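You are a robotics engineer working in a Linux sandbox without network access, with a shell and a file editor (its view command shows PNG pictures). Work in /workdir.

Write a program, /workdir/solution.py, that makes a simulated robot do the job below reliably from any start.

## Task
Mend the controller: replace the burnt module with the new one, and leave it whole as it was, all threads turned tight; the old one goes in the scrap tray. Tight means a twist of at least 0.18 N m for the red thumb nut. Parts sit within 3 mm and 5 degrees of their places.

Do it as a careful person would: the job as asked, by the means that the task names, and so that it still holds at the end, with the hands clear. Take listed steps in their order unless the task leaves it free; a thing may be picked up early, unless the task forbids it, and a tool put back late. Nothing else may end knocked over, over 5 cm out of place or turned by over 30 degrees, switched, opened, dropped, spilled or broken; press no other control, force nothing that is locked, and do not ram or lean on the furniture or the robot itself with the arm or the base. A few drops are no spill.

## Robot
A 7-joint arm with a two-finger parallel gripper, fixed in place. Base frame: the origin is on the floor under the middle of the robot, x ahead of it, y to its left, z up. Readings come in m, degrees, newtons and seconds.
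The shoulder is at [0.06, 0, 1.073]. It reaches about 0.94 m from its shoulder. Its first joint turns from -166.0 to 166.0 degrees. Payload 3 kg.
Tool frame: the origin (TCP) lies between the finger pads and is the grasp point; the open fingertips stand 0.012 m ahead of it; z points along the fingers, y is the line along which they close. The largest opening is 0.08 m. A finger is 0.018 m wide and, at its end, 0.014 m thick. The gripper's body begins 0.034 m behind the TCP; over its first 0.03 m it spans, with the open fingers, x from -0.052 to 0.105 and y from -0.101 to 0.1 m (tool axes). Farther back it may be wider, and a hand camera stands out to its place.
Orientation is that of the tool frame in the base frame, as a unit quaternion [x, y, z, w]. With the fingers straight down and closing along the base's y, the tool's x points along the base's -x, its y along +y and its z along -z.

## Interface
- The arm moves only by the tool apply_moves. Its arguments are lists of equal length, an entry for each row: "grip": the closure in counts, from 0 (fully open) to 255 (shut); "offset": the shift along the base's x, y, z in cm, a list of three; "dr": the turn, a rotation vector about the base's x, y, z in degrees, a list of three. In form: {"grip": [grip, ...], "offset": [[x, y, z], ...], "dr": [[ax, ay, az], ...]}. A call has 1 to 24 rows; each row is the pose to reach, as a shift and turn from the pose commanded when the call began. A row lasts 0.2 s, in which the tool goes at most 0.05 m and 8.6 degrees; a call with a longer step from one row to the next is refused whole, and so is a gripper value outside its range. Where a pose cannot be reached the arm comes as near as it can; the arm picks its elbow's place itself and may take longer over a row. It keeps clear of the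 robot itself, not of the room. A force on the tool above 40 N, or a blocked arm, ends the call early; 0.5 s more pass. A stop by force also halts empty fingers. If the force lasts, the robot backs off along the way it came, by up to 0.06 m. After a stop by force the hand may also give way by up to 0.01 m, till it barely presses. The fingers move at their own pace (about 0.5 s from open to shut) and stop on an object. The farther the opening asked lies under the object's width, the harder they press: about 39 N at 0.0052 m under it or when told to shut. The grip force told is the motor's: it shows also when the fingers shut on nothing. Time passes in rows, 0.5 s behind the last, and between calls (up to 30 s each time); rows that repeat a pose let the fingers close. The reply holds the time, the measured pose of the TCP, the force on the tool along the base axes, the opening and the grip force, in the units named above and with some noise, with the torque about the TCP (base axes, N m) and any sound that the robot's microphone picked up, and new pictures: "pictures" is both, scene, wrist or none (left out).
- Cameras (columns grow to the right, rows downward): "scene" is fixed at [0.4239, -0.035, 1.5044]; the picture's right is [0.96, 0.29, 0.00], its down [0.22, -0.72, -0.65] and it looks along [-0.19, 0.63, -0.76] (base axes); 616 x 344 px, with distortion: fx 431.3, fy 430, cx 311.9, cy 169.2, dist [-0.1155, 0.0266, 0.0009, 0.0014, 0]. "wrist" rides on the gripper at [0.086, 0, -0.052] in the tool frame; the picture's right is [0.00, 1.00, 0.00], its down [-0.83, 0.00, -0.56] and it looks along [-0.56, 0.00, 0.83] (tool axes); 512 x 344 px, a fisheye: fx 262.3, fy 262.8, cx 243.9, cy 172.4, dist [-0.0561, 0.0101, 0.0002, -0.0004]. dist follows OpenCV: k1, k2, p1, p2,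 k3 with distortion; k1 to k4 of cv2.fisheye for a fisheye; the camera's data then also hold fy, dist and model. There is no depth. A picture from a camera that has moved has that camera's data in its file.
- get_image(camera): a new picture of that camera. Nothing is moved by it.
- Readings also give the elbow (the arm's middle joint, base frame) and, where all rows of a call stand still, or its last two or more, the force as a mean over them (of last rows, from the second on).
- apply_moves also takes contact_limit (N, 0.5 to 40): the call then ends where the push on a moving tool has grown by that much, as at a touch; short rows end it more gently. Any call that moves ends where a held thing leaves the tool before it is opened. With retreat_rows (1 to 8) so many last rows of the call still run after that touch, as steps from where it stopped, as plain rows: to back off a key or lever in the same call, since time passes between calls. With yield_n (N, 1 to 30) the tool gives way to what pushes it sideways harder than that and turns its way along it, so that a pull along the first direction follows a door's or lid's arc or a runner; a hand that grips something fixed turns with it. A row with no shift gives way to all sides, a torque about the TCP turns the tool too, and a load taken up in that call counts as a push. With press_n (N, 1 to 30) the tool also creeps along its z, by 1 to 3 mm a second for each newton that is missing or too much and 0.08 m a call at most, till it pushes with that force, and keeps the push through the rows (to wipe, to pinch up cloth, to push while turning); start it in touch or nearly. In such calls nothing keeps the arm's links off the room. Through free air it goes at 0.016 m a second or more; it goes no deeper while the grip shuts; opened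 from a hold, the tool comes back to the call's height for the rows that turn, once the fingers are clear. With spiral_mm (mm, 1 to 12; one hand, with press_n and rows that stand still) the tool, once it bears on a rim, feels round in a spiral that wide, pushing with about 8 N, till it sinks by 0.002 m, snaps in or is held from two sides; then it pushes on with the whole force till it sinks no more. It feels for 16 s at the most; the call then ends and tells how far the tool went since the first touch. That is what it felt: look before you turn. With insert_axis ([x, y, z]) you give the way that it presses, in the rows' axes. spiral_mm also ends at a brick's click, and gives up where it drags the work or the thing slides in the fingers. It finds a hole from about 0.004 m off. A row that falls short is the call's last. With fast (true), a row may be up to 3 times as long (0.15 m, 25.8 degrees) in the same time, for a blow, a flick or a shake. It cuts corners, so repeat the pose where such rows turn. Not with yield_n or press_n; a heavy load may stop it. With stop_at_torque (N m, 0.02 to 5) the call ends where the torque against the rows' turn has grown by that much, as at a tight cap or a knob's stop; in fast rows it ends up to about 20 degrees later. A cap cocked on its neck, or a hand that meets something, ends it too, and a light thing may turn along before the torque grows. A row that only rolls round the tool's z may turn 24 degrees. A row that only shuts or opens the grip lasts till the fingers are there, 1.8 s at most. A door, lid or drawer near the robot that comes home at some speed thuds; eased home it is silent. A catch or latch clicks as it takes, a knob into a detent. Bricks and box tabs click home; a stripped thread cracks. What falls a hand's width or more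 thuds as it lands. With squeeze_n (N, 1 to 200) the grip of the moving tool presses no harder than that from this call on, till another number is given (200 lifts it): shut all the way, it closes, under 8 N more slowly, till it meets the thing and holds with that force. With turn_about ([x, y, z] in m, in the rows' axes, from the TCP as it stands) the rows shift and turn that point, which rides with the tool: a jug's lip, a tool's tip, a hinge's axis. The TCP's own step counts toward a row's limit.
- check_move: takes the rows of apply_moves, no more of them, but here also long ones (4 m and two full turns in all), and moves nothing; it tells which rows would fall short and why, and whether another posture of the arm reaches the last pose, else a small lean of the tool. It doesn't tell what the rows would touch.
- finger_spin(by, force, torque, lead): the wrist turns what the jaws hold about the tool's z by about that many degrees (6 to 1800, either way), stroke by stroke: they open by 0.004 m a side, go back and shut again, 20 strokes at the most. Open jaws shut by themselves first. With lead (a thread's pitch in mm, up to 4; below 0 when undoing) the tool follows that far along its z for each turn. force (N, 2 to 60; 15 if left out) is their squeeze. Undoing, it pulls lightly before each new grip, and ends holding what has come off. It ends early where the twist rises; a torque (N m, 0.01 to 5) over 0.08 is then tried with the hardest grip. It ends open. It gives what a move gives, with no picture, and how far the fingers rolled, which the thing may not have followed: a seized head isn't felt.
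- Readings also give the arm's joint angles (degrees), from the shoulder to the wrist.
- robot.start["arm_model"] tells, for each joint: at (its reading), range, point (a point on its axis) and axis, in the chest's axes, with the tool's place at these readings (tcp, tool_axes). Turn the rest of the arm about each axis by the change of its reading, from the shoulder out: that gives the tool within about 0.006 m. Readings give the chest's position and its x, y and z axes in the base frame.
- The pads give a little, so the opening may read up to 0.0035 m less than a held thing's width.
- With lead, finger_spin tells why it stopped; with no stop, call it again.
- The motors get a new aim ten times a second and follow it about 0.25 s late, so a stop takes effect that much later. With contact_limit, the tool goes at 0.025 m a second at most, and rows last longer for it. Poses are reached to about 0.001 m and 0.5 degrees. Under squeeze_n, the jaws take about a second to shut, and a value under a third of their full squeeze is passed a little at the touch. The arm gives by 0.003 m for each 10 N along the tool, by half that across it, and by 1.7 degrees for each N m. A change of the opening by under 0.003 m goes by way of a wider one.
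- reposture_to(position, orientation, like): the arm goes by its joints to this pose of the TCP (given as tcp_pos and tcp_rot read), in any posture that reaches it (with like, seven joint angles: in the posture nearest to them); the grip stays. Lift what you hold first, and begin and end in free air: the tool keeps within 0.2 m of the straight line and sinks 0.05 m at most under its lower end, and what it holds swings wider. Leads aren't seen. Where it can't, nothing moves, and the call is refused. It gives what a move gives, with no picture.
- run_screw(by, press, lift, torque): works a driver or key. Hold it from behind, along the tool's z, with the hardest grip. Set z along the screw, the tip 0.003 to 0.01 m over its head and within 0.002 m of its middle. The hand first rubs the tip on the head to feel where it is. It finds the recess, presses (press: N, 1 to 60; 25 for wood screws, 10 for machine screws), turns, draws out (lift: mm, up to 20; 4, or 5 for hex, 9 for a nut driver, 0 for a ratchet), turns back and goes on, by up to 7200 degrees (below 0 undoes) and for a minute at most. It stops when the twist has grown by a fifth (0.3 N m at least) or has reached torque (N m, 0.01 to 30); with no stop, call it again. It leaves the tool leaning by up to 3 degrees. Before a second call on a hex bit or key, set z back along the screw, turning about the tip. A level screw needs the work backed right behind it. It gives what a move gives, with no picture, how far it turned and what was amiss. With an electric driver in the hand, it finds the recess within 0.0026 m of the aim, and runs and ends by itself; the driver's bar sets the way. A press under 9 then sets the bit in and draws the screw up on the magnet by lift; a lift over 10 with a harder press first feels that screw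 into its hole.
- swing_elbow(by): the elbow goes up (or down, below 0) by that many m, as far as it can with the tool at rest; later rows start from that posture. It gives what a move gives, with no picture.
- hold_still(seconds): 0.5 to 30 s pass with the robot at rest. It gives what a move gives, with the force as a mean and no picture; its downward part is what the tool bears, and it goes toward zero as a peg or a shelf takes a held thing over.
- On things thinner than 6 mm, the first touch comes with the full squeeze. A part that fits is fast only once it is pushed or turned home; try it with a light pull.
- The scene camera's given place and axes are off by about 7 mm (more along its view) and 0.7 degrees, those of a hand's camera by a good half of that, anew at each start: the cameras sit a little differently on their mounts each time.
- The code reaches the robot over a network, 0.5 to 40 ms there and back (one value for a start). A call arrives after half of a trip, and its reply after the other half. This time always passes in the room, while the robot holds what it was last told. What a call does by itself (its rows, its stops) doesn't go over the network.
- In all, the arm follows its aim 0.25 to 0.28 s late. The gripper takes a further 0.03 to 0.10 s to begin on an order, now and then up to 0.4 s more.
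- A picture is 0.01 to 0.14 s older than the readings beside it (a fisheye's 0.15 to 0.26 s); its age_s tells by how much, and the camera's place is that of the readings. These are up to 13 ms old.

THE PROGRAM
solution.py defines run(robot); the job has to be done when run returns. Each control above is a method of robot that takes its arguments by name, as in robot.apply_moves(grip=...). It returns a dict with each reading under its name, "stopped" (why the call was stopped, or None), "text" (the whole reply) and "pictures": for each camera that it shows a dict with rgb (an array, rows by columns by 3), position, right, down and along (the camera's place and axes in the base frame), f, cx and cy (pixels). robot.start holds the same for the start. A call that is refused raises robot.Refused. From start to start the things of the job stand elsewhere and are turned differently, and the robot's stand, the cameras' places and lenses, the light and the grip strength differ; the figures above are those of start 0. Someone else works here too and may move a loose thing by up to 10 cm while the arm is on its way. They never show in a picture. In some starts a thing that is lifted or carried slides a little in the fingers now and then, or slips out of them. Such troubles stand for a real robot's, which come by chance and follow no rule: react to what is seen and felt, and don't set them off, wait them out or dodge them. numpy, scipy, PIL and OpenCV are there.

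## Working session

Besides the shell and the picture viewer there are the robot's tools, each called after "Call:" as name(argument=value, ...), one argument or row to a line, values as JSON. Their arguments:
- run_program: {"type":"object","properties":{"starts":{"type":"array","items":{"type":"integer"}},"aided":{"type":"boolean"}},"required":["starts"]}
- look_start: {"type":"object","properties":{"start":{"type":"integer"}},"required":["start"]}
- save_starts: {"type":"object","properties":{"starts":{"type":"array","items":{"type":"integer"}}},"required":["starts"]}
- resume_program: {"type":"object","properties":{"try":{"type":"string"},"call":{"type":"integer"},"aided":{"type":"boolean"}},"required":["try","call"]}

Start 0 reads:
time: 0.0
tcp_pos: [-0.0161, 0.4462, 1.0379]
tcp_rot: [0.0, 1.0, 0.0, 0.0]
ft_force: [-0.4, -0.6, -0.9]
torque: [-0.02, -0.01, 0.02]
finger_gap: 0.0799
grasp_force: 0.0
joint angles: [50.3, -20.8, 47.3, 138.8, 18.1, 57.0, 85.6]
elbow: [-0.0251, -0.0075, 1.3905]
chest position: [0.0001, 0.0, 1.073]
chest axes: [[1.0, 0.0, 0.0], [0.0, 1.0, 0.0], [0.0, 0.0, 1.0]]
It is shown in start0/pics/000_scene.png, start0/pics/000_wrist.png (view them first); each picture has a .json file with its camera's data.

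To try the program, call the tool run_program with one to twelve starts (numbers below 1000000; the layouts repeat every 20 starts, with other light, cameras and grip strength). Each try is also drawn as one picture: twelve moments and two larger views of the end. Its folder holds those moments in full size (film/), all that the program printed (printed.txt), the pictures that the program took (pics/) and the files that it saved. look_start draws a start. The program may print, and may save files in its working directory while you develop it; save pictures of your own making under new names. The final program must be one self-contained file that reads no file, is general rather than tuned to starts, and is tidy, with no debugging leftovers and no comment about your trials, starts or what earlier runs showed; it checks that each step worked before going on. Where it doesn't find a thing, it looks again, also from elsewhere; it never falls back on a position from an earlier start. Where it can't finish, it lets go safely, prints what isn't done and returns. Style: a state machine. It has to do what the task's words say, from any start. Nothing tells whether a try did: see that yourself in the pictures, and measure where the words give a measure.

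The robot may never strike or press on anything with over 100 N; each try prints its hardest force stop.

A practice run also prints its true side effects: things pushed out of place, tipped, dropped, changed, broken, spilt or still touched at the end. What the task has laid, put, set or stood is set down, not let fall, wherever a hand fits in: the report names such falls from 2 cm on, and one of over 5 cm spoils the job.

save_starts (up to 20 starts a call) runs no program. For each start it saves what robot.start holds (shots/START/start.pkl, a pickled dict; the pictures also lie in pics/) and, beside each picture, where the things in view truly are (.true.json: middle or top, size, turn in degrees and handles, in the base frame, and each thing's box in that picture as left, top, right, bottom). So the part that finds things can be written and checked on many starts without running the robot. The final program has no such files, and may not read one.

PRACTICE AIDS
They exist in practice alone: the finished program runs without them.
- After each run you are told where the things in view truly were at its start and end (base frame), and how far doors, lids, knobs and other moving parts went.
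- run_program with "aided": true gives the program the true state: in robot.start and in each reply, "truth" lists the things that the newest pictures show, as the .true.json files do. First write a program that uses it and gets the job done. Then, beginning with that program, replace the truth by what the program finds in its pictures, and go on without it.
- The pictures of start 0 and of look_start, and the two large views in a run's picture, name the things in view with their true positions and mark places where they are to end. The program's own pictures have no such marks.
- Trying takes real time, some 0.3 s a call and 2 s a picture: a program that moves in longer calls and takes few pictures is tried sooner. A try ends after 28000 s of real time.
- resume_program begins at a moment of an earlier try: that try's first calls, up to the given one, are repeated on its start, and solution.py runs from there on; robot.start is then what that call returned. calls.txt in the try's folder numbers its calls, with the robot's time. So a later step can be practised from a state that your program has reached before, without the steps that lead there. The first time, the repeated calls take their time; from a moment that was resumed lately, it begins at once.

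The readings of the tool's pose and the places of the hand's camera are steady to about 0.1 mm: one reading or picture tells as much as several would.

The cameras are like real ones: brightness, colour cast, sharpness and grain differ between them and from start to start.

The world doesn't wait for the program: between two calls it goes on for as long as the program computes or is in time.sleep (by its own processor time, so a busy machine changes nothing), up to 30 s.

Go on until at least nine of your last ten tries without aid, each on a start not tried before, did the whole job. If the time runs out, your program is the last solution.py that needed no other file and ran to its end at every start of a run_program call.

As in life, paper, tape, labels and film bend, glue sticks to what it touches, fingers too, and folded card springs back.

```bash
cd /workdir; ls -laR . | head -50; cat start0/pics/*.json; nproc; free -g; python3 -V
```

```text
.:
total 16
drwxr-xr-x  4 agent agent 4096 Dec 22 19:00 .
drwxr-xr-x 22 root  root  4096 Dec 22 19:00 ..
drwxr-xr-x  2 agent agent 4096 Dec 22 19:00 pics
drwxr-xr-x  3 agent agent 4096 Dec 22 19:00 start0

./pics:
total 8
drwxr-xr-x 2 agent agent 4096 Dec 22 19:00 .
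drwxr-xr-x 4 agent agent 4096 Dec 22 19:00 ..

./start0:
total 12
drwxr-xr-x 3 agent agent 4096 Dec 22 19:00 .
drwxr-xr-x 4 agent agent 4096 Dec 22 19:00 ..
drwxr-xr-x 2 agent agent 4096 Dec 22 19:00 pics

./start0/pics:
total 560
drwxr-xr-x 2 agent agent   4096 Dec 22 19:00 .
drwxr-xr-x 3 agent agent   4096 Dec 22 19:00 ..
-rw-r--r-- 1 agent agent    275 Jan  1  1970 000_scene.json
-rw-r--r-- 1 agent agent 302258 Jan  1  1970 000_scene.png
-rw-r--r-- 1 agent agent    275 Jan  1  1970 000_wrist.json
-rw-r--r-- 1 agent agent 250442 Jan  1  1970 000_wrist.png
{"position": [0.4239, -0.035, 1.5044], "right": [0.9557, 0.2943, 0.0], "down": [0.2226, -0.7229, -0.6541], "along": [-0.1925, 0.6251, -0.7564], "f": 431.3, "cx": 311.9, "cy": 169.2, "fy": 430.0, "dist": [-0.1155, 0.0266, 0.0009, 0.0014, 0], "model": "radial", "age_s": 0.058}{"position": [-0.1023, 0.4467, 1.0905], "right": [0.0017, 1.0, -0.0002], "down": [0.8266, -0.0014, 0.5628], "along": [0.5628, -0.0011, -0.8266], "f": 262.3, "cx": 243.9, "cy": 172.4, "fy": 262.8, "dist": [-0.0561, 0.0101, 0.0002, -0.0004], "model": "fisheye", "age_s": 0.203}2
               total        used        free      shared  buff/cache   available
Mem:               3           0           3           0           0           3
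Swap:              0           0           0
Python 3.13.15
```

View /workdir/start0/pics/000_scene.png

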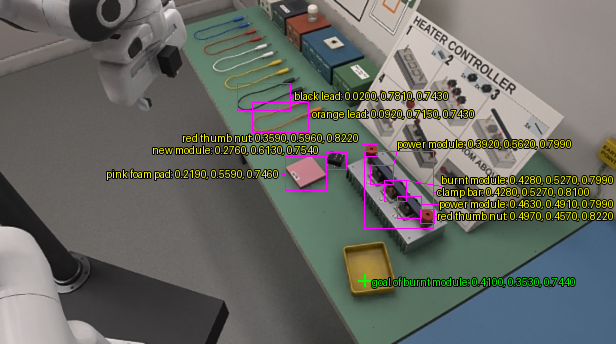

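View /workdir/start0/pics/000_wrist.png

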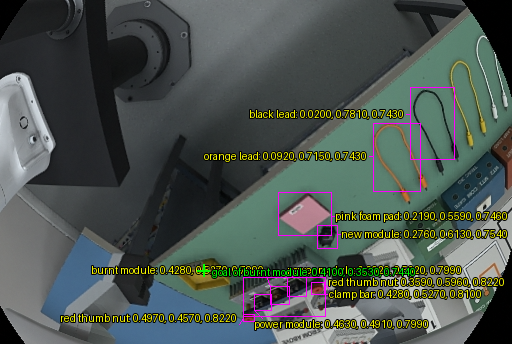

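Call:
save_starts(
  starts=[0,1,2,3,4,5,6,7,8,9,10,11,12,13,14,15,16,17,18,19],
)

```text
shots/0: start.pkl, pics/000_scene.true.json, pics/000_wrist.true.json
shots/1: start.pkl, pics/000_scene.true.json, pics/000_wrist.true.json
shots/2: start.pkl, pics/000_scene.true.json, pics/000_wrist.true.json
shots/3: start.pkl, pics/000_scene.true.json, pics/000_wrist.true.json
shots/4: start.pkl, pics/000_scene.true.json, pics/000_wrist.true.json
shots/5: start.pkl, pics/000_scene.true.json, pics/000_wrist.true.json
shots/6: start.pkl, pics/000_scene.true.json, pics/000_wrist.true.json
shots/7: start.pkl, pics/000_scene.true.json, pics/000_wrist.true.json
shots/8: start.pkl, pics/000_scene.true.json, pics/000_wrist.true.json
shots/9: start.pkl, pics/000_scene.true.json, pics/000_wrist.true.json
shots/10: start.pkl, pics/000_scene.true.json, pics/000_wrist.true.json
shots/11: start.pkl, pics/000_scene.true.json, pics/000_wrist.true.json
shots/12: start.pkl, pics/000_scene.true.json, pics/000_wrist.true.json
shots/13: start.pkl, pics/000_scene.true.json, pics/000_wrist.true.json
shots/14: start.pkl, pics/000_scene.true.json, pics/000_wrist.true.json
shots/15: start.pkl, pics/000_scene.true.json, pics/000_wrist.true.json
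shots/16: start.pkl, pics/000_scene.true.json, pics/000_wrist.true.json
shots/17: start.pkl, pics/000_scene.true.json, pics/000_wrist.true.json
shots/18: start.pkl, pics/000_scene.true.json, pics/000_wrist.true.json
shots/19: start.pkl, pics/000_scene.true.json, pics/000_wrist.true.json
```

```bash
cd /workdir; ls -R shots | head -30; ls pics | head; cat shots/0/pics/*.true.json shots/0/*.json
```

```text
shots:
0
1
10
11
12
13
14
15
16
17
18
19
2
3
4
5
6
7
8
9

shots/0:
pics
start.pkl

shots/0/pics:
000_scene.json
000_scene.png
000_scene.true.json
{"time_s": 0.0, "things": [{"name": "power module", "centre": [0.392, 0.562, 0.799], "size": [0.028, 0.042, 0.028], "yaw": -45.0, "tilt": 0, "foot_top_z": [0.785, 0.813], "box": [370, 165, 393, 184]}, {"name": "new module", "centre": [0.276, 0.613, 0.754], "size": [0.028, 0.042, 0.028], "yaw": 85.0, "tilt": 0, "foot_top_z": [0.74, 0.768], "box": [325, 152, 346, 169]}, {"name": "power module", "centre": [0.463, 0.491, 0.799], "size": [0.028, 0.042, 0.028], "yaw": -45.0, "tilt": 0, "foot_top_z": [0.785, 0.813], "box": [397, 196, 421, 218]}, {"name": "clamp bar", "centre": [0.428, 0.527, 0.81], "size": [0.224, 0.016, 0.01], "yaw": -45.0, "tilt": 0, "foot_top_z": [0.805, 0.815], "box": [364, 151, 433, 228]}, {"name": "red thumb nut", "centre": [0.359, 0.596, 0.822], "size": [0.026, 0.026, 0.015], "yaw": -45.0, "tilt": 0, "foot_top_z": [0.815, 0.83], "box": [365, 144, 377, 156]}, {"name": "red thumb nut", "centre": [0.497, 0.457, 0.822], "size": [0.026, 0.026, 0.015], "yaw": -45.0, "tilt": 0, "foot_top_z": [0.815, 0.83], "box": [420, 209, 434, 223]}, {"name": "burnt module", "centre": [0.428, 0.527, 0.799], "size": [0.028, 0.042, 0.028], "yaw": -45.0, "tilt": 0, "foot_top_z": [0.785, 0.813], "box": [384, 180, 406, 201]}, {"name":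 "scrap tray", "top": [0.41, 0.353, 0.744], "size": [0.09, 0.075], "yaw": -65.0}, {"name": "pink foam pad", "centre": [0.219, 0.559, 0.746], "size": [0.07, 0.07, 0.012], "yaw": -42.0, "tilt": 0, "foot_top_z": [0.74, 0.752], "box": [285, 156, 326, 190]}, {"name": "orange lead", "centre": [0.092, 0.715, 0.743], "corners": [[0.06, 0.659, 0.742], [0.165, 0.754, 0.746], [0.131, 0.788, 0.746], [0.036, 0.686, 0.742]], "top_z": 0.746, "box": [252, 102, 308, 132]}, {"name": "black lead", "centre": [0.02, 0.781, 0.743], "corners": [[-0.033, 0.745, 0.742], [-0.004, 0.724, 0.742], [0.093, 0.82, 0.746], [0.059, 0.854, 0.746]], "top_z": 0.746, "box": [237, 83, 290, 110]}]}{"time_s": 0.0, "things": [{"name": "power module", "centre": [0.392, 0.562, 0.799], "size": [0.028, 0.042, 0.028], "yaw": -45.0, "tilt": 0, "foot_top_z": [0.785, 0.813], "box": [287, 277, 306, 296]}, {"name": "new module", "centre": [0.276, 0.613, 0.754], "size": [0.028, 0.042, 0.028], "yaw": 85.0, "tilt": 0, "foot_top_z": [0.74, 0.768], "box": [317, 225, 337, 248]}, {"name": "power module", "centre": [0.463, 0.491, 0.799], "size": [0.028, 0.042, 0.028], "yaw": -45.0, "tilt": 0, "foot_top_z": [0.785, 0.813], "box": [254, 294, 271, 310]}, {"name": "clamp bar", "centre": [0.428, 0.527, 0.81], "size": [0.224, 0.016, 0.01], "yaw": -45.0, "tilt": 0, "foot_top_z": [0.805, 0.815], "box": [243, 277, 325, 316]}, {"name": "red thumb nut", "centre": [0.359, 0.596, 0.822], "size": [0.026, 0.026, 0.015], "yaw": -45.0, "tilt": 0, "foot_top_z": [0.815, 0.83], "box": [311, 282, 324, 294]}, {"name": "red thumb nut", "centre": [0.497, 0.457, 0.822], "size": [0.026, 0.026, 0.015], "yaw": -45.0, "tilt": 0, "foot_top_z": [0.815, 0.83], "box": [243, 314, 254, 321]}, {"name": "burnt module", "centre": [0.428, 0.527, 0.799], "size": [0.028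, 0.042, 0.028], "yaw": -45.0, "tilt": 0, "foot_top_z": [0.785, 0.813], "box": [270, 286, 289, 304]}, {"name": "scrap tray", "top": [0.41, 0.353, 0.744], "size": [0.09, 0.075], "yaw": -65.0}, {"name": "pink foam pad", "centre": [0.219, 0.559, 0.746], "size": [0.07, 0.07, 0.012], "yaw": -42.0, "tilt": 0, "foot_top_z": [0.74, 0.752], "box": [278, 192, 331, 235]}, {"name": "orange lead", "centre": [0.092, 0.715, 0.743], "corners": [[0.06, 0.659, 0.742], [0.165, 0.754, 0.746], [0.131, 0.788, 0.746], [0.036, 0.686, 0.742]], "top_z": 0.746, "box": [373, 123, 420, 191]}, {"name": "black lead", "centre": [0.02, 0.781, 0.743], "corners": [[-0.033, 0.745, 0.742], [-0.004, 0.724, 0.742], [0.093, 0.82, 0.746], [0.059, 0.854, 0.746]], "top_z": 0.746, "box": [410, 87, 454, 159]}]}cat: 'shots/0/*.json': No such file or directory
```

```bash
cd /workdir; cat > mont.py <<'E'
import cv2,sys,numpy as np
def mont(files,cols,out,scale=1):
    ims=[cv2.imread(f) for f in files]
    ims=[cv2.resize(i,None,fx=scale,fy=scale,interpolation=cv2.INTER_CUBIC) for i in ims]
    h=max(i.shape[0] for i in ims);w=max(i.shape[1] for i in ims)
    rows=(len(ims)+cols-1)//cols
    M=np.zeros((rows*h,cols*w,3),np.uint8)
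    for k,i in enumerate(ims):
        M[k//cols*h:k//cols*h+i.shape[0],k%cols*w:k%cols*w+i.shape[1]]=i
    cv2.imwrite(out,M)
if __name__=='__main__':
    mont(sys.argv[4:],int(sys.argv[2]),sys.argv[1],float(sys.argv[3]))
E
mkdir -p v; python3 mont.py v/a.png 3 1 shots/{0..11}/pics/000_scene.png; python3 mont.py v/b.png 3 1 shots/{12..19}/pics/000_scene.png
python3 - <<'E'
import cv2,pickle
i=cv2.imread('shots/0/pics/000_scene.png')[10:320,270:590]
cv2.imwrite('v/c.png',cv2.resize(i,None,fx=4,fy=4,interpolation=cv2.INTER_CUBIC))
s=pickle.load(open('shots/0/start.pkl','rb'))
for k,v in s.items():
    if k!='pictures': print(k,v)
    else:
        for c,p in v.items(): print(c,{a:b for a,b in p.items() if a!='rgb'})
E
```

```text
stopped None
text time: 0.0
tcp_pos: [-0.0161, 0.4462, 1.0379]
tcp_rot: [0.0, 1.0, 0.0, 0.0]
ft_force: [-0.4, -0.6, -0.9]
torque: [-0.02, -0.01, 0.02]
finger_gap: 0.0799
grasp_force: 0.0
joint angles: [50.3, -20.8, 47.3, 138.8, 18.1, 57.0, 85.6]
elbow: [-0.0251, -0.0075, 1.3905]
chest position: [0.0001, 0.0, 1.073]
chest axes: [[1.0, 0.0, 0.0], [0.0, 1.0, 0.0], [0.0, 0.0, 1.0]]
time 0.0
tcp_pos [-0.0161, 0.4462, 1.0379]
tcp_rot [0.0, 1.0, 0.0, 0.0]
ft_force [-0.4, -0.6, -0.9]
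torque [-0.02, -0.01, 0.02]
finger_gap 0.0799
grasp_force 0.0
joint angles [50.3, -20.8, 47.3, 138.8, 18.1, 57.0, 85.6]
elbow [-0.0251, -0.0075, 1.3905]
chest position [0.0001, 0.0, 1.073]
chest axes [[1.0, 0.0, 0.0], [0.0, 1.0, 0.0], [0.0, 0.0, 1.0]]
scene {'position': array([ 0.4239, -0.035 ,  1.5044]), 'right': array([0.9557, 0.2943, 0.    ]), 'down': array([ 0.2226, -0.7229, -0.6541]), 'along': array([-0.1925,  0.6251, -0.7564]), 'f': 431.3, 'cx': 311.9, 'cy': 169.2, 'fy': 430.0, 'dist': array([-0.1155,  0.0266,  0.0009,  0.0014,  0.    ]), 'model': 'radial', 'age_s': 0.058}
wrist {'position': array([-0.1023,  0.4467,  1.0905]), 'right': array([ 1.7e-03,  1.0e+00, -2.0e-04]), 'down': array([ 0.8266, -0.0014,  0.5628]), 'along': array([ 0.5628, -0.0011, -0.8266]), 'f': 262.3, 'cx': 243.9, 'cy': 172.4, 'fy': 262.8, 'dist': array([-0.0561,  0.0101,  0.0002, -0.0004]), 'model': 'fisheye', 'age_s': 0.203}
arm_model {'at': [50.32, -20.77, 47.34, 138.75, 18.12, 56.98, 85.63], 'range': [[-164.0, 164.0], [-99.0, 99.0], [-164.0, 164.0], [6.0, 174.0], [-164.0, 164.0], [-33.0, 179.0], [-209.0, 119.0]], 'point': [[0.06, 0.0, 0.0], [0.06, 0.0, 0.0], [-0.0116, -0.0863, 0.2955], [-0.0249, -0.0073, 0.3153], [-0.0227, 0.3584, 0.1719], [-0.0227, 0.3584, 0.1719], [-0.016, 0.4462, 0.065]], 'axis': [[0.0, 0.0, 1.0], [-0.7697, 0.6384, 0.0], [-0.2264, -0.273, 0.935], [-0.9606, -0.0966, -0.2608], [0.0638, 0.8363, -0.5446], [-0.9971, 0.076, 0.0], [0.0, 0.0004, -1.0]], 'slides': [False, False, False, False, False, False, False], 'tcp': [-0.016, 0.4462, -0.035], 'tool_axes': [[-1.0, -0.0001, 0.0], [-0.0001, 1.0, 0.0004], [0.0, 0.0004, -1.0]]}
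```

View /workdir/v/a.png

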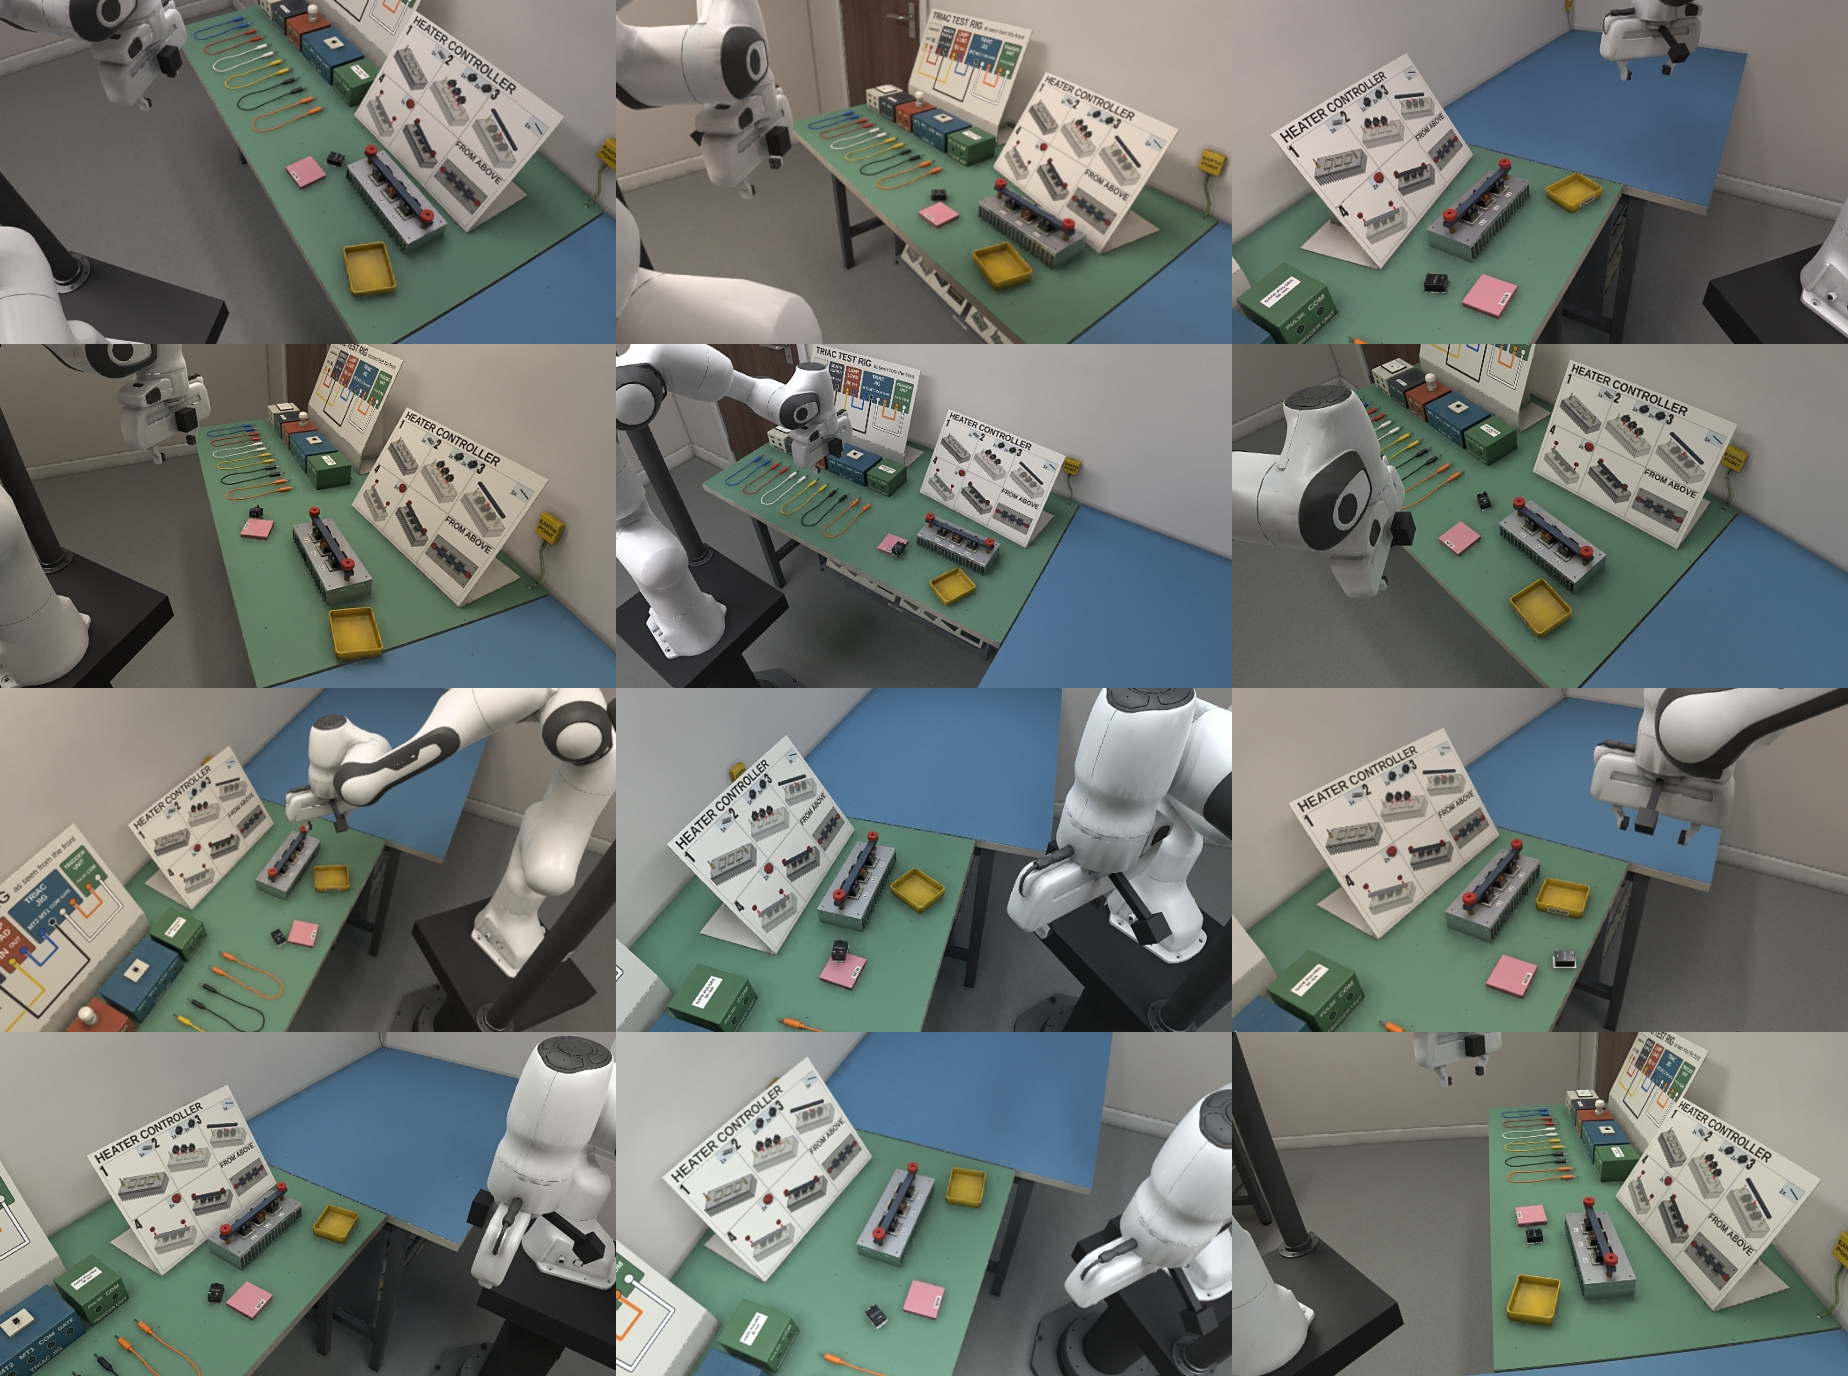

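View /workdir/v/c.png

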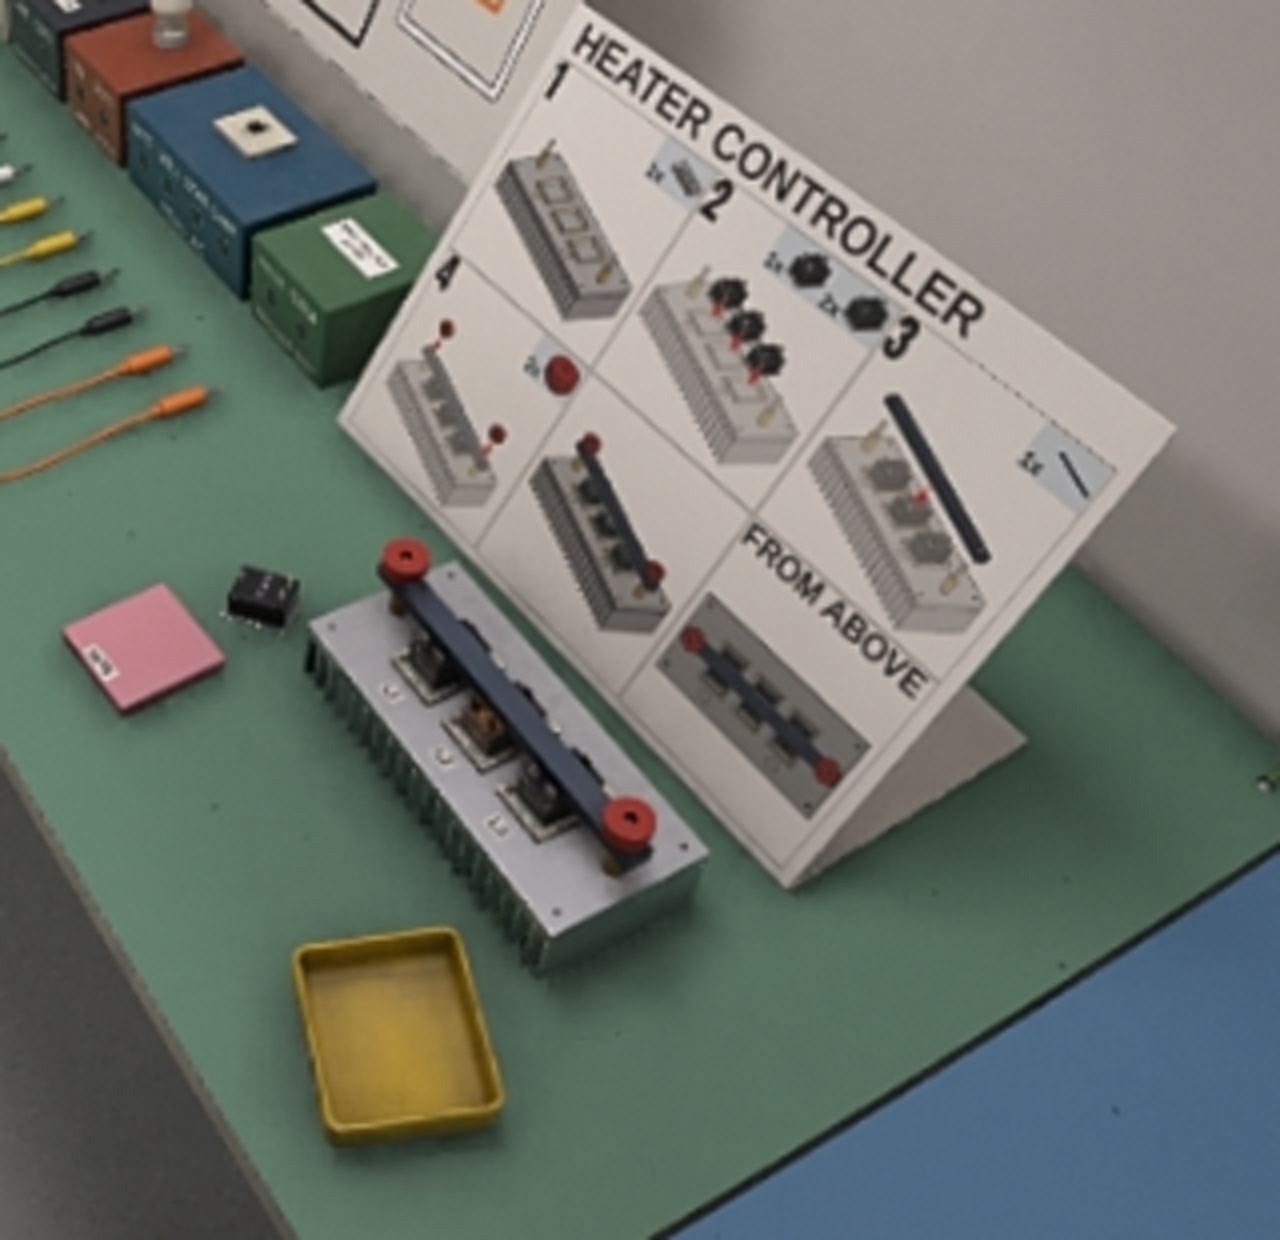

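```bash
cd /workdir; python3 - <<'E'
import json,pickle,numpy as np
for s in range(20):
    T={}
    st=pickle.load(open(f'shots/{s}/start.pkl','rb'))
    L=json.load(open(f'shots/{s}/pics/000_scene.true.json'))['things']
    print('==',s,st['tcp_pos'],st['tcp_rot'],st['chest position'],st['joint angles'],st['pictures']['scene']['position'],st['pictures']['scene']['rgb'].shape,st['pictures']['wrist']['rgb'].shape, st['pictures']['wrist']['model'],st['pictures']['wrist']['f'])
    for t in L:
        if 'lead' in t['name']: continue
        print('   ',t['name'],t.get('centre',t.get('top')),t.get('size'),t.get('yaw'),t.get('tilt'))
E
```

```text
== 0 [-0.0161, 0.4462, 1.0379] [0.0, 1.0, 0.0, 0.0] [0.0001, 0.0, 1.073] [50.3, -20.8, 47.3, 138.8, 18.1, 57.0, 85.6] [ 0.4239 -0.035   1.5044] (344, 616, 3) (344, 512, 3) fisheye 262.3
    power module [0.392, 0.562, 0.799] [0.028, 0.042, 0.028] -45.0 0
    new module [0.276, 0.613, 0.754] [0.028, 0.042, 0.028] 85.0 0
    power module [0.463, 0.491, 0.799] [0.028, 0.042, 0.028] -45.0 0
    clamp bar [0.428, 0.527, 0.81] [0.224, 0.016, 0.01] -45.0 0
    red thumb nut [0.359, 0.596, 0.822] [0.026, 0.026, 0.015] -45.0 0
    red thumb nut [0.497, 0.457, 0.822] [0.026, 0.026, 0.015] -45.0 0
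    burnt module [0.428, 0.527, 0.799] [0.028, 0.042, 0.028] -45.0 0
    scrap tray [0.41, 0.353, 0.744] [0.09, 0.075] -65.0 None
    pink foam pad [0.219, 0.559, 0.746] [0.07, 0.07, 0.012] -42.0 0
== 1 [-0.064, 0.3737, 1.0005] [0.0, 1.0, 0.0, 0.0] [-0.0, -0.0001, 1.0731] [95.6, -21.9, 12.9, 152.3, 6.3, 49.3, 103.5] [ 0.2968 -0.1573  1.3261] (344, 616, 3) (344, 512, 3) fisheye 262.3
    power module [0.357, 0.668, 0.799] [0.028, 0.042, 0.028] -45.0 0
    new module [0.173, 0.744, 0.754] [0.028, 0.042, 0.028] -79.0 0
    power module [0.428, 0.598, 0.799] [0.028, 0.042, 0.028] -45.0 0
    clamp bar [0.392, 0.633, 0.81] [0.224, 0.016, 0.01] -45.0 0
    red thumb nut [0.323, 0.702, 0.822] [0.026, 0.026, 0.015] -45.0 0
    red thumb nut [0.462, 0.564, 0.822] [0.026, 0.026, 0.015] -45.0 0
    burnt module [0.392, 0.633, 0.799] [0.028, 0.042, 0.028] -45.0 0
    scrap tray [0.334, 0.501, 0.744] [0.09, 0.075] 120.0 None
== 2 [0.4701, 0.2073, 1.0219] [0.0, 1.0, 0.0, 0.0] [0.0001, 0.0, 1.073] [25.4, -11.5, 1.4, 139.4, 0.4, 52.2, 26.5] [-0.2393  0.66    1.3268] (344, 616, 3) (344, 512, 3) fisheye 262.3
    power module [0.428, 0.598, 0.799] [0.028, 0.042, 0.028] -45.0 0
    new module [0.308, 0.678, 0.754] [0.028, 0.042, 0.028] 158.0 0
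    power module [0.499, 0.527, 0.799] [0.028, 0.042, 0.028] -45.0 0
    clamp bar [0.463, 0.562, 0.81] [0.224, 0.016, 0.01] -45.0 0
    red thumb nut [0.394, 0.631, 0.822] [0.026, 0.026, 0.015] -45.0 0
    red thumb nut [0.532, 0.493, 0.822] [0.026, 0.026, 0.015] -45.0 0
    burnt module [0.463, 0.562, 0.799] [0.028, 0.042, 0.028] -45.0 0
    scrap tray [0.477, 0.352, 0.744] [0.09, 0.075] -68.0 None
    scrap tray [0.477, 0.352, 0.752] [0.1, 0.085, 0.025] -68.0 0
    heater controller block [0.463, 0.562, 0.782] [0.23, 0.1, 0.085] -45.0 0
== 3 [0.1386, 0.3494, 1.0221] [0.0, 1.0, 0.0, 0.0] [-0.0, 0.0, 1.073] [75.6, -30.5, 1.7, 156.4, 1.1, 54.2, 76.5] [ 0.6927 -0.1693  1.3418] (344, 616, 3) (344, 512, 3) fisheye 262.3
    power module [0.392, 0.491, 0.799] [0.028, 0.042, 0.028] -45.0 0
    new module [0.178, 0.545, 0.76] [0.028, 0.042, 0.028] 13.0 18
    power module [0.463, 0.421, 0.799] [0.028, 0.042, 0.028] -45.0 0
    clamp bar [0.428, 0.456, 0.81] [0.224, 0.016, 0.01] -45.0 0
    red thumb nut [0.359, 0.525, 0.822] [0.026, 0.026, 0.015] -45.0 0
    red thumb nut [0.497, 0.387, 0.822] [0.026, 0.026, 0.015] -45.0 0
    burnt module [0.428, 0.456, 0.799] [0.028, 0.042, 0.028] -45.0 0
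    scrap tray [0.552, 0.291, 0.744] [0.09, 0.075] 122.0 None
    pink foam pad [0.213, 0.496, 0.746] [0.07, 0.07, 0.012] -74.0 0
    heater controller block [0.428, 0.456, 0.782] [0.23, 0.1, 0.085] -45.0 0
    orange plug [0.184, 0.701, 0.746] [0.012, 0.012, 0.056] -45.0 90
== 4 [0.111, 0.5066, 0.9943] [0.0, 1.0, 0.001, 0.0] [0.0001, 0.0, 1.073] [83.5, -1.1, 0.8, 132.0, 0.1, 49.0, 84.2] [ 0.872  -0.1927  1.6921] (344, 616, 3) (344, 512, 3) fisheye 262.3
    power module [0.43, 0.625, 0.799] [0.028, 0.042, 0.028] 0.0 0
    new module [0.341, 0.514, 0.766] [0.028, 0.042, 0.028] -176.0 0
    power module [0.53, 0.625, 0.799] [0.028, 0.042, 0.028] 0.0 0
    clamp bar [0.48, 0.625, 0.81] [0.224, 0.016, 0.01] 0.0 0
    red thumb nut [0.382, 0.625, 0.822] [0.026, 0.026, 0.015] 0.0 0
    red thumb nut [0.578, 0.625, 0.822] [0.026, 0.026, 0.015] 0.0 0
    burnt module [0.48, 0.625, 0.799] [0.028, 0.042, 0.028] 0.0 0
    scrap tray [0.543, 0.484, 0.744] [0.09, 0.075] -115.0 None
    orange plug [0.134, 0.626, 0.746] [0.012, 0.012, 0.056] 0.0 90
    orange plug [0.086, 0.626, 0.746] [0.012, 0.012, 0.056] 0.0 90
    black plug [0.036, 0.622, 0.746] [0.012, 0.012, 0.056] 0.0 90
    black plug [-0.012, 0.622, 0.746] [0.012, 0.012, 0.056] 0.0 90
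    pink foam pad [0.31, 0.528, 0.746] [0.07, 0.07, 0.012] 5.0 0
    yellow plug [-0.061, 0.626, 0.746] [0.012, 0.012, 0.056] 0.0 90
== 5 [0.1018, 0.3952, 0.9941] [0.0, 1.0, 0.0, 0.0] [-0.0001, -0.0001, 1.0729] [75.4, -20.2, 8.8, 152.2, 4.1, 47.9, 80.9] [0.3323 0.009  1.5147] (344, 616, 3) (344, 512, 3) fisheye 262.3
    power module [0.322, 0.633, 0.799] [0.028, 0.042, 0.028] -45.0 0
    new module [0.195, 0.744, 0.754] [0.028, 0.042, 0.028] -159.0 0
    power module [0.392, 0.562, 0.799] [0.028, 0.042, 0.028] -45.0 0
    clamp bar [0.357, 0.598, 0.81] [0.224, 0.016, 0.01] -45.0 0
    red thumb nut [0.288, 0.667, 0.822] [0.026, 0.026, 0.015] -45.0 0
    red thumb nut [0.426, 0.528, 0.822] [0.026, 0.026, 0.015] -45.0 0
    burnt module [0.357, 0.598, 0.799] [0.028, 0.042, 0.028] -45.0 0
    scrap tray [0.334, 0.444, 0.744] [0.09, 0.075] -53.0 None
    scrap tray [0.334, 0.444, 0.752] [0.1, 0.085, 0.025] -53.0 0
    pink foam pad [0.148, 0.629, 0.746] [0.07, 0.07, 0.012] -42.0 0
    heater controller block [0.357, 0.598, 0.782] [0.23, 0.1, 0.085] -45.0 0
== 6 [0.3631, 0.4167, 1.0033] [0.0, 1.0, 0.0, 0.0] [-0.0002, 0.0001, 1.0731] [53.5, -0.8, 0.5, 130.2, 0.0, 50.6, 54.0] [-0.3975  0.7254  1.7522] (344, 616, 3) (344, 512, 3) fisheye 262.3
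    power module [0.428, 0.527, 0.799] [0.028, 0.042, 0.028] -45.0 0
    new module [0.23, 0.594, 0.754] [0.028, 0.042, 0.028] -75.0 0
    power module [0.499, 0.456, 0.799] [0.028, 0.042, 0.028] -45.0 0
    clamp bar [0.463, 0.491, 0.81] [0.224, 0.016, 0.01] -45.0 0
    red thumb nut [0.394, 0.561, 0.822] [0.026, 0.026, 0.015] -45.0 0
    red thumb nut [0.532, 0.422, 0.822] [0.026, 0.026, 0.015] -45.0 0
    burnt module [0.463, 0.491, 0.799] [0.028, 0.042, 0.028] -45.0 0
    scrap tray [0.374, 0.388, 0.744] [0.09, 0.075] -106.0 None
    scrap tray [0.374, 0.388, 0.752] [0.1, 0.085, 0.025] -106.0 0
    heater controller block [0.463, 0.491, 0.782] [0.23, 0.1, 0.085] -45.0 0
    pink foam pad [0.222, 0.526, 0.746] [0.07, 0.07, 0.012] -33.0 0
    leaflet [0.607, 0.707, 0.873] [0.42, 0.193, 0.265] -50.0 0
    orange plug [0.219, 0.737, 0.746] [0.012, 0.012, 0.056] -45.0 90
== 7 [-0.0365, 0.409, 1.0687] [0.0, 1.0, 0.0, 0.0] [-0.0001, -0.0001, 1.073] [65.7, -26.9, 34.9, 141.5, 17.0, 62.1, 89.4] [-0.2283  0.7381  1.4642] (344, 616, 3) (344, 512, 3) fisheye 262.3
    power module [0.392, 0.562, 0.799] [0.028, 0.042, 0.028] -45.0 0
    new module [0.275, 0.637, 0.766] [0.028, 0.042, 0.028] -123.0 0
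    power module [0.463, 0.491, 0.799] [0.028, 0.042, 0.028] -45.0 0
    clamp bar [0.428, 0.527, 0.81] [0.224, 0.016, 0.01] -45.0 0
    red thumb nut [0.359, 0.596, 0.822] [0.026, 0.026, 0.015] -45.0 0
    red thumb nut [0.497, 0.457, 0.822] [0.026, 0.026, 0.015] -45.0 0
    burnt module [0.428, 0.527, 0.799] [0.028, 0.042, 0.028] -45.0 0
    scrap tray [0.352, 0.418, 0.744] [0.09, 0.075] 17.0 None
== 8 [0.258, 0.4281, 1.02] [0.0, 1.0, 0.0, 0.0] [0.0001, 0.0002, 1.073] [64.6, -9.3, 0.6, 137.3, 0.1, 52.0, 65.1] [-0.3034  0.3605  1.3723] (344, 616, 3) (344, 512, 3) fisheye 262.3
    power module [0.23, 0.725, 0.799] [0.028, 0.042, 0.028] 0.0 0
    new module [0.182, 0.529, 0.754] [0.028, 0.042, 0.028] -155.0 0
    power module [0.33, 0.725, 0.799] [0.028, 0.042, 0.028] 0.0 0
    clamp bar [0.28, 0.725, 0.81] [0.224, 0.016, 0.01] 0.0 0
    red thumb nut [0.182, 0.725, 0.822] [0.026, 0.026, 0.015] 0.0 0
    red thumb nut [0.378, 0.725, 0.822] [0.026, 0.026, 0.015] 0.0 0
    burnt module [0.28, 0.725, 0.799] [0.028, 0.042, 0.028] 0.0 0
    scrap tray [0.332, 0.593, 0.744] [0.09, 0.075] -82.0 None
    scrap tray [0.332, 0.593, 0.752] [0.1, 0.085, 0.025] -82.0 0
    pink foam pad [0.11, 0.6, 0.746] [0.07, 0.07, 0.012] 3.0 0
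    heater controller block [0.28, 0.725, 0.782] [0.23, 0.1, 0.085] 0.0 0
== 9 [0.145, 0.4551, 1.0466] [0.0, 1.0, 0.0, 0.0] [-0.0, -0.0001, 1.0728] [79.1, -12.9, 0.3, 136.8, 0.1, 56.1, 79.3] [0.1262 0.9256 1.447 ] (344, 616, 3) (344, 512, 3) fisheye 262.3
    power module [0.675, 0.42, 0.799] [0.028, 0.042, 0.028] -90.0 0
    new module [0.617, 0.57, 0.754] [0.028, 0.042, 0.028] -148.0 0
    power module [0.675, 0.32, 0.799] [0.028, 0.042, 0.028] -90.0 0
    clamp bar [0.675, 0.37, 0.81] [0.224, 0.016, 0.01] -90.0 0
    red thumb nut [0.675, 0.468, 0.822] [0.026, 0.026, 0.015] -90.0 0
    red thumb nut [0.675, 0.272, 0.822] [0.026, 0.026, 0.015] -90.0 0
    burnt module [0.675, 0.37, 0.799] [0.028, 0.042, 0.028] -90.0 0
    scrap tray [0.531, 0.24, 0.744] [0.09, 0.075] -80.0 None
== 10 [-0.0408, 0.4083, 1.0693] [0.0, 1.0, 0.0, 0.0] [-0.0001, -0.0001, 1.0729] [66.0, -26.8, 35.1, 141.3, 17.1, 62.2, 90.0] [-0.1592  0.7562  1.562 ] (344, 616, 3) (344, 512, 3) fisheye 262.3
    power module [0.357, 0.598, 0.799] [0.028, 0.042, 0.028] -45.0 0
    new module [0.191, 0.697, 0.754] [0.028, 0.042, 0.028] 106.0 0
    power module [0.428, 0.527, 0.799] [0.028, 0.042, 0.028] -45.0 0
    clamp bar [0.392, 0.562, 0.81] [0.224, 0.016, 0.01] -45.0 0
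    red thumb nut [0.323, 0.631, 0.822] [0.026, 0.026, 0.015] -45.0 0
    red thumb nut [0.462, 0.493, 0.822] [0.026, 0.026, 0.015] -45.0 0
    burnt module [0.392, 0.562, 0.799] [0.028, 0.042, 0.028] -45.0 0
    scrap tray [0.405, 0.377, 0.744] [0.09, 0.075] -37.0 None
    pink foam pad [0.184, 0.594, 0.746] [0.07, 0.07, 0.012] -42.0 0
== 11 [0.0709, 0.5218, 1.0931] [0.0, 1.0, 0.0, 0.0] [-0.0001, -0.0001, 1.073] [70.9, -5.6, 17.4, 121.5, 1.9, 63.9, 87.4] [ 0.7144 -0.0383  1.331 ] (344, 616, 3) (344, 512, 3) fisheye 262.3
    power module [0.357, 0.598, 0.799] [0.028, 0.042, 0.028] -45.0 0
    new module [0.245, 0.532, 0.754] [0.028, 0.042, 0.028] -42.0 0
    power module [0.428, 0.527, 0.799] [0.028, 0.042, 0.028] -45.0 0
    clamp bar [0.392, 0.562, 0.81] [0.224, 0.016, 0.01] -45.0 0
    red thumb nut [0.323, 0.631, 0.822] [0.026, 0.026, 0.015] -45.0 0
    red thumb nut [0.462, 0.493, 0.822] [0.026, 0.026, 0.015] -45.0 0
    burnt module [0.392, 0.562, 0.799] [0.028, 0.042, 0.028] -45.0 0
    scrap tray [0.37, 0.381, 0.744] [0.09, 0.075] -62.0 None
    pink foam pad [0.184, 0.594, 0.746] [0.07, 0.07, 0.012] -42.0 0
== 12 [0.4308, -0.1411, 1.0618] [0.0, 1.0, 0.0, 0.0] [0.0001, 0.0, 1.0729] [-19.2, -25.9, -1.6, 146.5, -0.8, 59.4, -20.2] [-0.0841  0.4198  1.4079] (344, 616, 3) (344, 512, 3) fisheye 262.3
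    power module [0.675, 0.35, 0.799] [0.028, 0.042, 0.028] -45.0 0
    new module [0.603, 0.466, 0.754] [0.028, 0.042, 0.028] 178.0 0
    power module [0.746, 0.279, 0.799] [0.028, 0.042, 0.028] -45.0 0
    clamp bar [0.711, 0.315, 0.81] [0.224, 0.016, 0.01] -45.0 0
    red thumb nut [0.641, 0.384, 0.822] [0.026, 0.026, 0.015] -45.0 0
    red thumb nut [0.78, 0.245, 0.822] [0.026, 0.026, 0.015] -45.0 0
    burnt module [0.711, 0.315, 0.799] [0.028, 0.042, 0.028] -45.0 0
    scrap tray [0.578, 0.238, 0.744] [0.09, 0.075] -68.0 None
== 13 [0.3866, 0.1382, 1.0872] [0.0, 1.0, 0.0, 0.0] [0.0002, 0.0001, 1.0729] [26.3, -35.7, -3.0, 150.1, -1.9, 65.6, 24.6] [ 0.0286 -0.5184  1.8228] (344, 616, 3) (344, 512, 3) fisheye 262.3
    power module [0.575, 0.07, 0.799] [0.028, 0.042, 0.028] -90.0 0
    new module [0.465, 0.265, 0.754] [0.028, 0.042, 0.028] 114.0 0
    power module [0.575, -0.03, 0.799] [0.028, 0.042, 0.028] -90.0 0
    clamp bar [0.575, 0.02, 0.81] [0.224, 0.016, 0.01] -90.0 0
    red thumb nut [0.575, 0.118, 0.822] [0.026, 0.026, 0.015] -90.0 0
    red thumb nut [0.575, -0.078, 0.822] [0.026, 0.026, 0.015] -90.0 0
    burnt module [0.575, 0.02, 0.799] [0.028, 0.042, 0.028] -90.0 0
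    scrap tray [0.437, -0.02, 0.744] [0.09, 0.075] -81.0 None
    pink foam pad [0.45, 0.19, 0.746] [0.07, 0.07, 0.012] -87.0 0
    scrap tray [0.437, -0.02, 0.752] [0.1, 0.085, 0.025] -81.0 0
    heater controller block [0.575, 0.02, 0.782] [0.23, 0.1, 0.085] -90.0 0
    orange plug [0.576, 0.366, 0.746] [0.012, 0.012, 0.056] -90.0 90
== 14 [0.5101, 0.0826, 1.0139] [0.0, 1.0, 0.0, 0.0] [-0.0002, -0.0001, 1.0732] [9.8, -11.2, 0.6, 140.3, 0.1, 50.9, 10.3] [-0.1463  0.398   1.5349] (344, 616, 3) (344, 512, 3) fisheye 262.3
    power module [0.392, 0.562, 0.799] [0.028, 0.042, 0.028] -45.0 0
    new module [0.267, 0.61, 0.754] [0.028, 0.042, 0.028] 140.0 0
    power module [0.463, 0.491, 0.799] [0.028, 0.042, 0.028] -45.0 0
    clamp bar [0.428, 0.527, 0.81] [0.224, 0.016, 0.01] -45.0 0
    red thumb nut [0.359, 0.596, 0.822] [0.026, 0.026, 0.015] -45.0 0
    red thumb nut [0.497, 0.457, 0.822] [0.026, 0.026, 0.015] -45.0 0
    burnt module [0.428, 0.527, 0.799] [0.028, 0.042, 0.028] -45.0 0
    scrap tray [0.474, 0.324, 0.744] [0.09, 0.075] -49.0 None
    scrap tray [0.474, 0.324, 0.752] [0.1, 0.085, 0.025] -49.0 0
== 15 [0.4347, 0.254, 1.0244] [0.0, 1.0, 0.0, 0.0] [-0.0001, -0.0001, 1.0731] [34.1, -12.9, 0.0, 140.4, 0.0, 52.6, 34.1] [-0.1429  0.6902  1.5664] (344, 616, 3) (344, 512, 3) fisheye 262.3
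    power module [0.357, 0.598, 0.799] [0.028, 0.042, 0.028] -45.0 0
    new module [0.308, 0.441, 0.754] [0.028, 0.042, 0.028] 134.0 0
    power module [0.428, 0.527, 0.799] [0.028, 0.042, 0.028] -45.0 0
    clamp bar [0.392, 0.562, 0.81] [0.224, 0.016, 0.01] -45.0 0
    red thumb nut [0.323, 0.631, 0.822] [0.026, 0.026, 0.015] -45.0 0
    red thumb nut [0.462, 0.493, 0.822] [0.026, 0.026, 0.015] -45.0 0
    burnt module [0.392, 0.562, 0.799] [0.028, 0.042, 0.028] -45.0 0
    scrap tray [0.382, 0.397, 0.744] [0.09, 0.075] -40.0 None
    scrap tray [0.382, 0.397, 0.752] [0.1, 0.085, 0.025] -40.0 0
    heater controller block [0.392, 0.562, 0.782] [0.23, 0.1, 0.085] -45.0 0
== 16 [0.3526, 0.3332, 1.0503] [0.0, 1.0, 0.0, 0.0] [0.0001, -0.0001, 1.0732] [49.7, -16.5, -0.9, 139.8, -0.3, 56.7, 49.0] [-0.0033  0.898   1.4084] (344, 616, 3) (344, 512, 3) fisheye 262.3
    power module [0.499, 0.598, 0.799] [0.028, 0.042, 0.028] -45.0 0
    new module [0.644, 0.452, 0.754] [0.028, 0.042, 0.028] -12.0 0
    power module [0.569, 0.527, 0.799] [0.028, 0.042, 0.028] -45.0 0
    clamp bar [0.534, 0.562, 0.81] [0.224, 0.016, 0.01] -45.0 0
    red thumb nut [0.465, 0.631, 0.822] [0.026, 0.026, 0.015] -45.0 0
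    red thumb nut [0.603, 0.493, 0.822] [0.026, 0.026, 0.015] -45.0 0
    burnt module [0.534, 0.562, 0.799] [0.028, 0.042, 0.028] -45.0 0
    scrap tray [0.44, 0.465, 0.744] [0.09, 0.075] -132.0 None
    scrap tray [0.44, 0.465, 0.752] [0.1, 0.085, 0.025] -132.0 0
    pink foam pad [0.325, 0.594, 0.746] [0.07, 0.07, 0.012] -42.0 0
    heater controller block [0.534, 0.562, 0.782] [0.23, 0.1, 0.085] -45.0 0
== 17 [0.0804, 0.392, 1.0509] [0.0, 1.0, 0.0, 0.0] [0.0, 0.0001, 1.073] [73.2, -26.7, 13.3, 148.2, 7.0, 58.1, 81.4] [0.633  0.0415 1.426 ] (344, 616, 3) (344, 512, 3) fisheye 262.3
    power module [0.322, 0.633, 0.799] [0.028, 0.042, 0.028] -45.0 0
    new module [0.337, 0.742, 0.754] [0.028, 0.042, 0.028] -150.0 0
    power module [0.392, 0.562, 0.799] [0.028, 0.042, 0.028] -45.0 0
    clamp bar [0.357, 0.598, 0.81] [0.224, 0.016, 0.01] -45.0 0
    red thumb nut [0.288, 0.667, 0.822] [0.026, 0.026, 0.015] -45.0 0
    red thumb nut [0.426, 0.528, 0.822] [0.026, 0.026, 0.015] -45.0 0
    burnt module [0.357, 0.598, 0.799] [0.028, 0.042, 0.028] -45.0 0
    scrap tray [0.274, 0.495, 0.744] [0.09, 0.075] 172.0 None
    scrap tray [0.274, 0.495, 0.752] [0.1, 0.085, 0.025] 172.0 0
    pink foam pad [0.148, 0.629, 0.746] [0.07, 0.07, 0.012] -42.0 0
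    heater controller block [0.357, 0.598, 0.782] [0.23, 0.1, 0.085] -45.0 0
== 18 [0.4767, 0.077, 1.0492] [0.0, 1.0, 0.0, 0.0] [0.0001, -0.0, 1.0729] [10.4, -20.0, 0.0, 143.3, 0.0, 56.7, 10.5] [-0.0579  0.6092  1.5317] (344, 616, 3) (344, 512, 3) fisheye 262.3
    power module [0.463, 0.491, 0.799] [0.028, 0.042, 0.028] -45.0 0
    new module [0.346, 0.549, 0.754] [0.028, 0.042, 0.028] -152.0 0
    power module [0.534, 0.421, 0.799] [0.028, 0.042, 0.028] -45.0 0
    clamp bar [0.499, 0.456, 0.81] [0.224, 0.016, 0.01] -45.0 0
    red thumb nut [0.429, 0.525, 0.822] [0.026, 0.026, 0.015] -45.0 0
    red thumb nut [0.568, 0.387, 0.822] [0.026, 0.026, 0.015] -45.0 0
    burnt module [0.499, 0.456, 0.799] [0.028, 0.042, 0.028] -45.0 0
    scrap tray [0.416, 0.331, 0.744] [0.09, 0.075] 133.0 None
    scrap tray [0.416, 0.331, 0.752] [0.1, 0.085, 0.025] 133.0 0
== 19 [0.4412, 0.2357, 1.064] [0.0, 1.0, 0.0, 0.0] [-0.0001, 0.0, 1.073] [31.7, -16.5, 0.1, 137.7, 0.0, 58.8, 31.7] [-0.277   0.7161  1.4709] (344, 616, 3) (344, 512, 3) fisheye 262.3
    power module [0.322, 0.633, 0.799] [0.028, 0.042, 0.028] -45.0 0
    new module [0.185, 0.699, 0.754] [0.028, 0.042, 0.028] 36.0 0
    power module [0.392, 0.562, 0.799] [0.028, 0.042, 0.028] -45.0 0
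    clamp bar [0.357, 0.598, 0.81] [0.224, 0.016, 0.01] -45.0 0
    red thumb nut [0.288, 0.667, 0.822] [0.026, 0.026, 0.015] -45.0 0
    red thumb nut [0.426, 0.528, 0.822] [0.026, 0.026, 0.015] -45.0 0
    burnt module [0.357, 0.598, 0.799] [0.028, 0.042, 0.028] -45.0 0
    scrap tray [0.367, 0.39, 0.744] [0.09, 0.075] -40.0 None
    scrap tray [0.367, 0.39, 0.752] [0.1, 0.085, 0.025] -40.0 0
```

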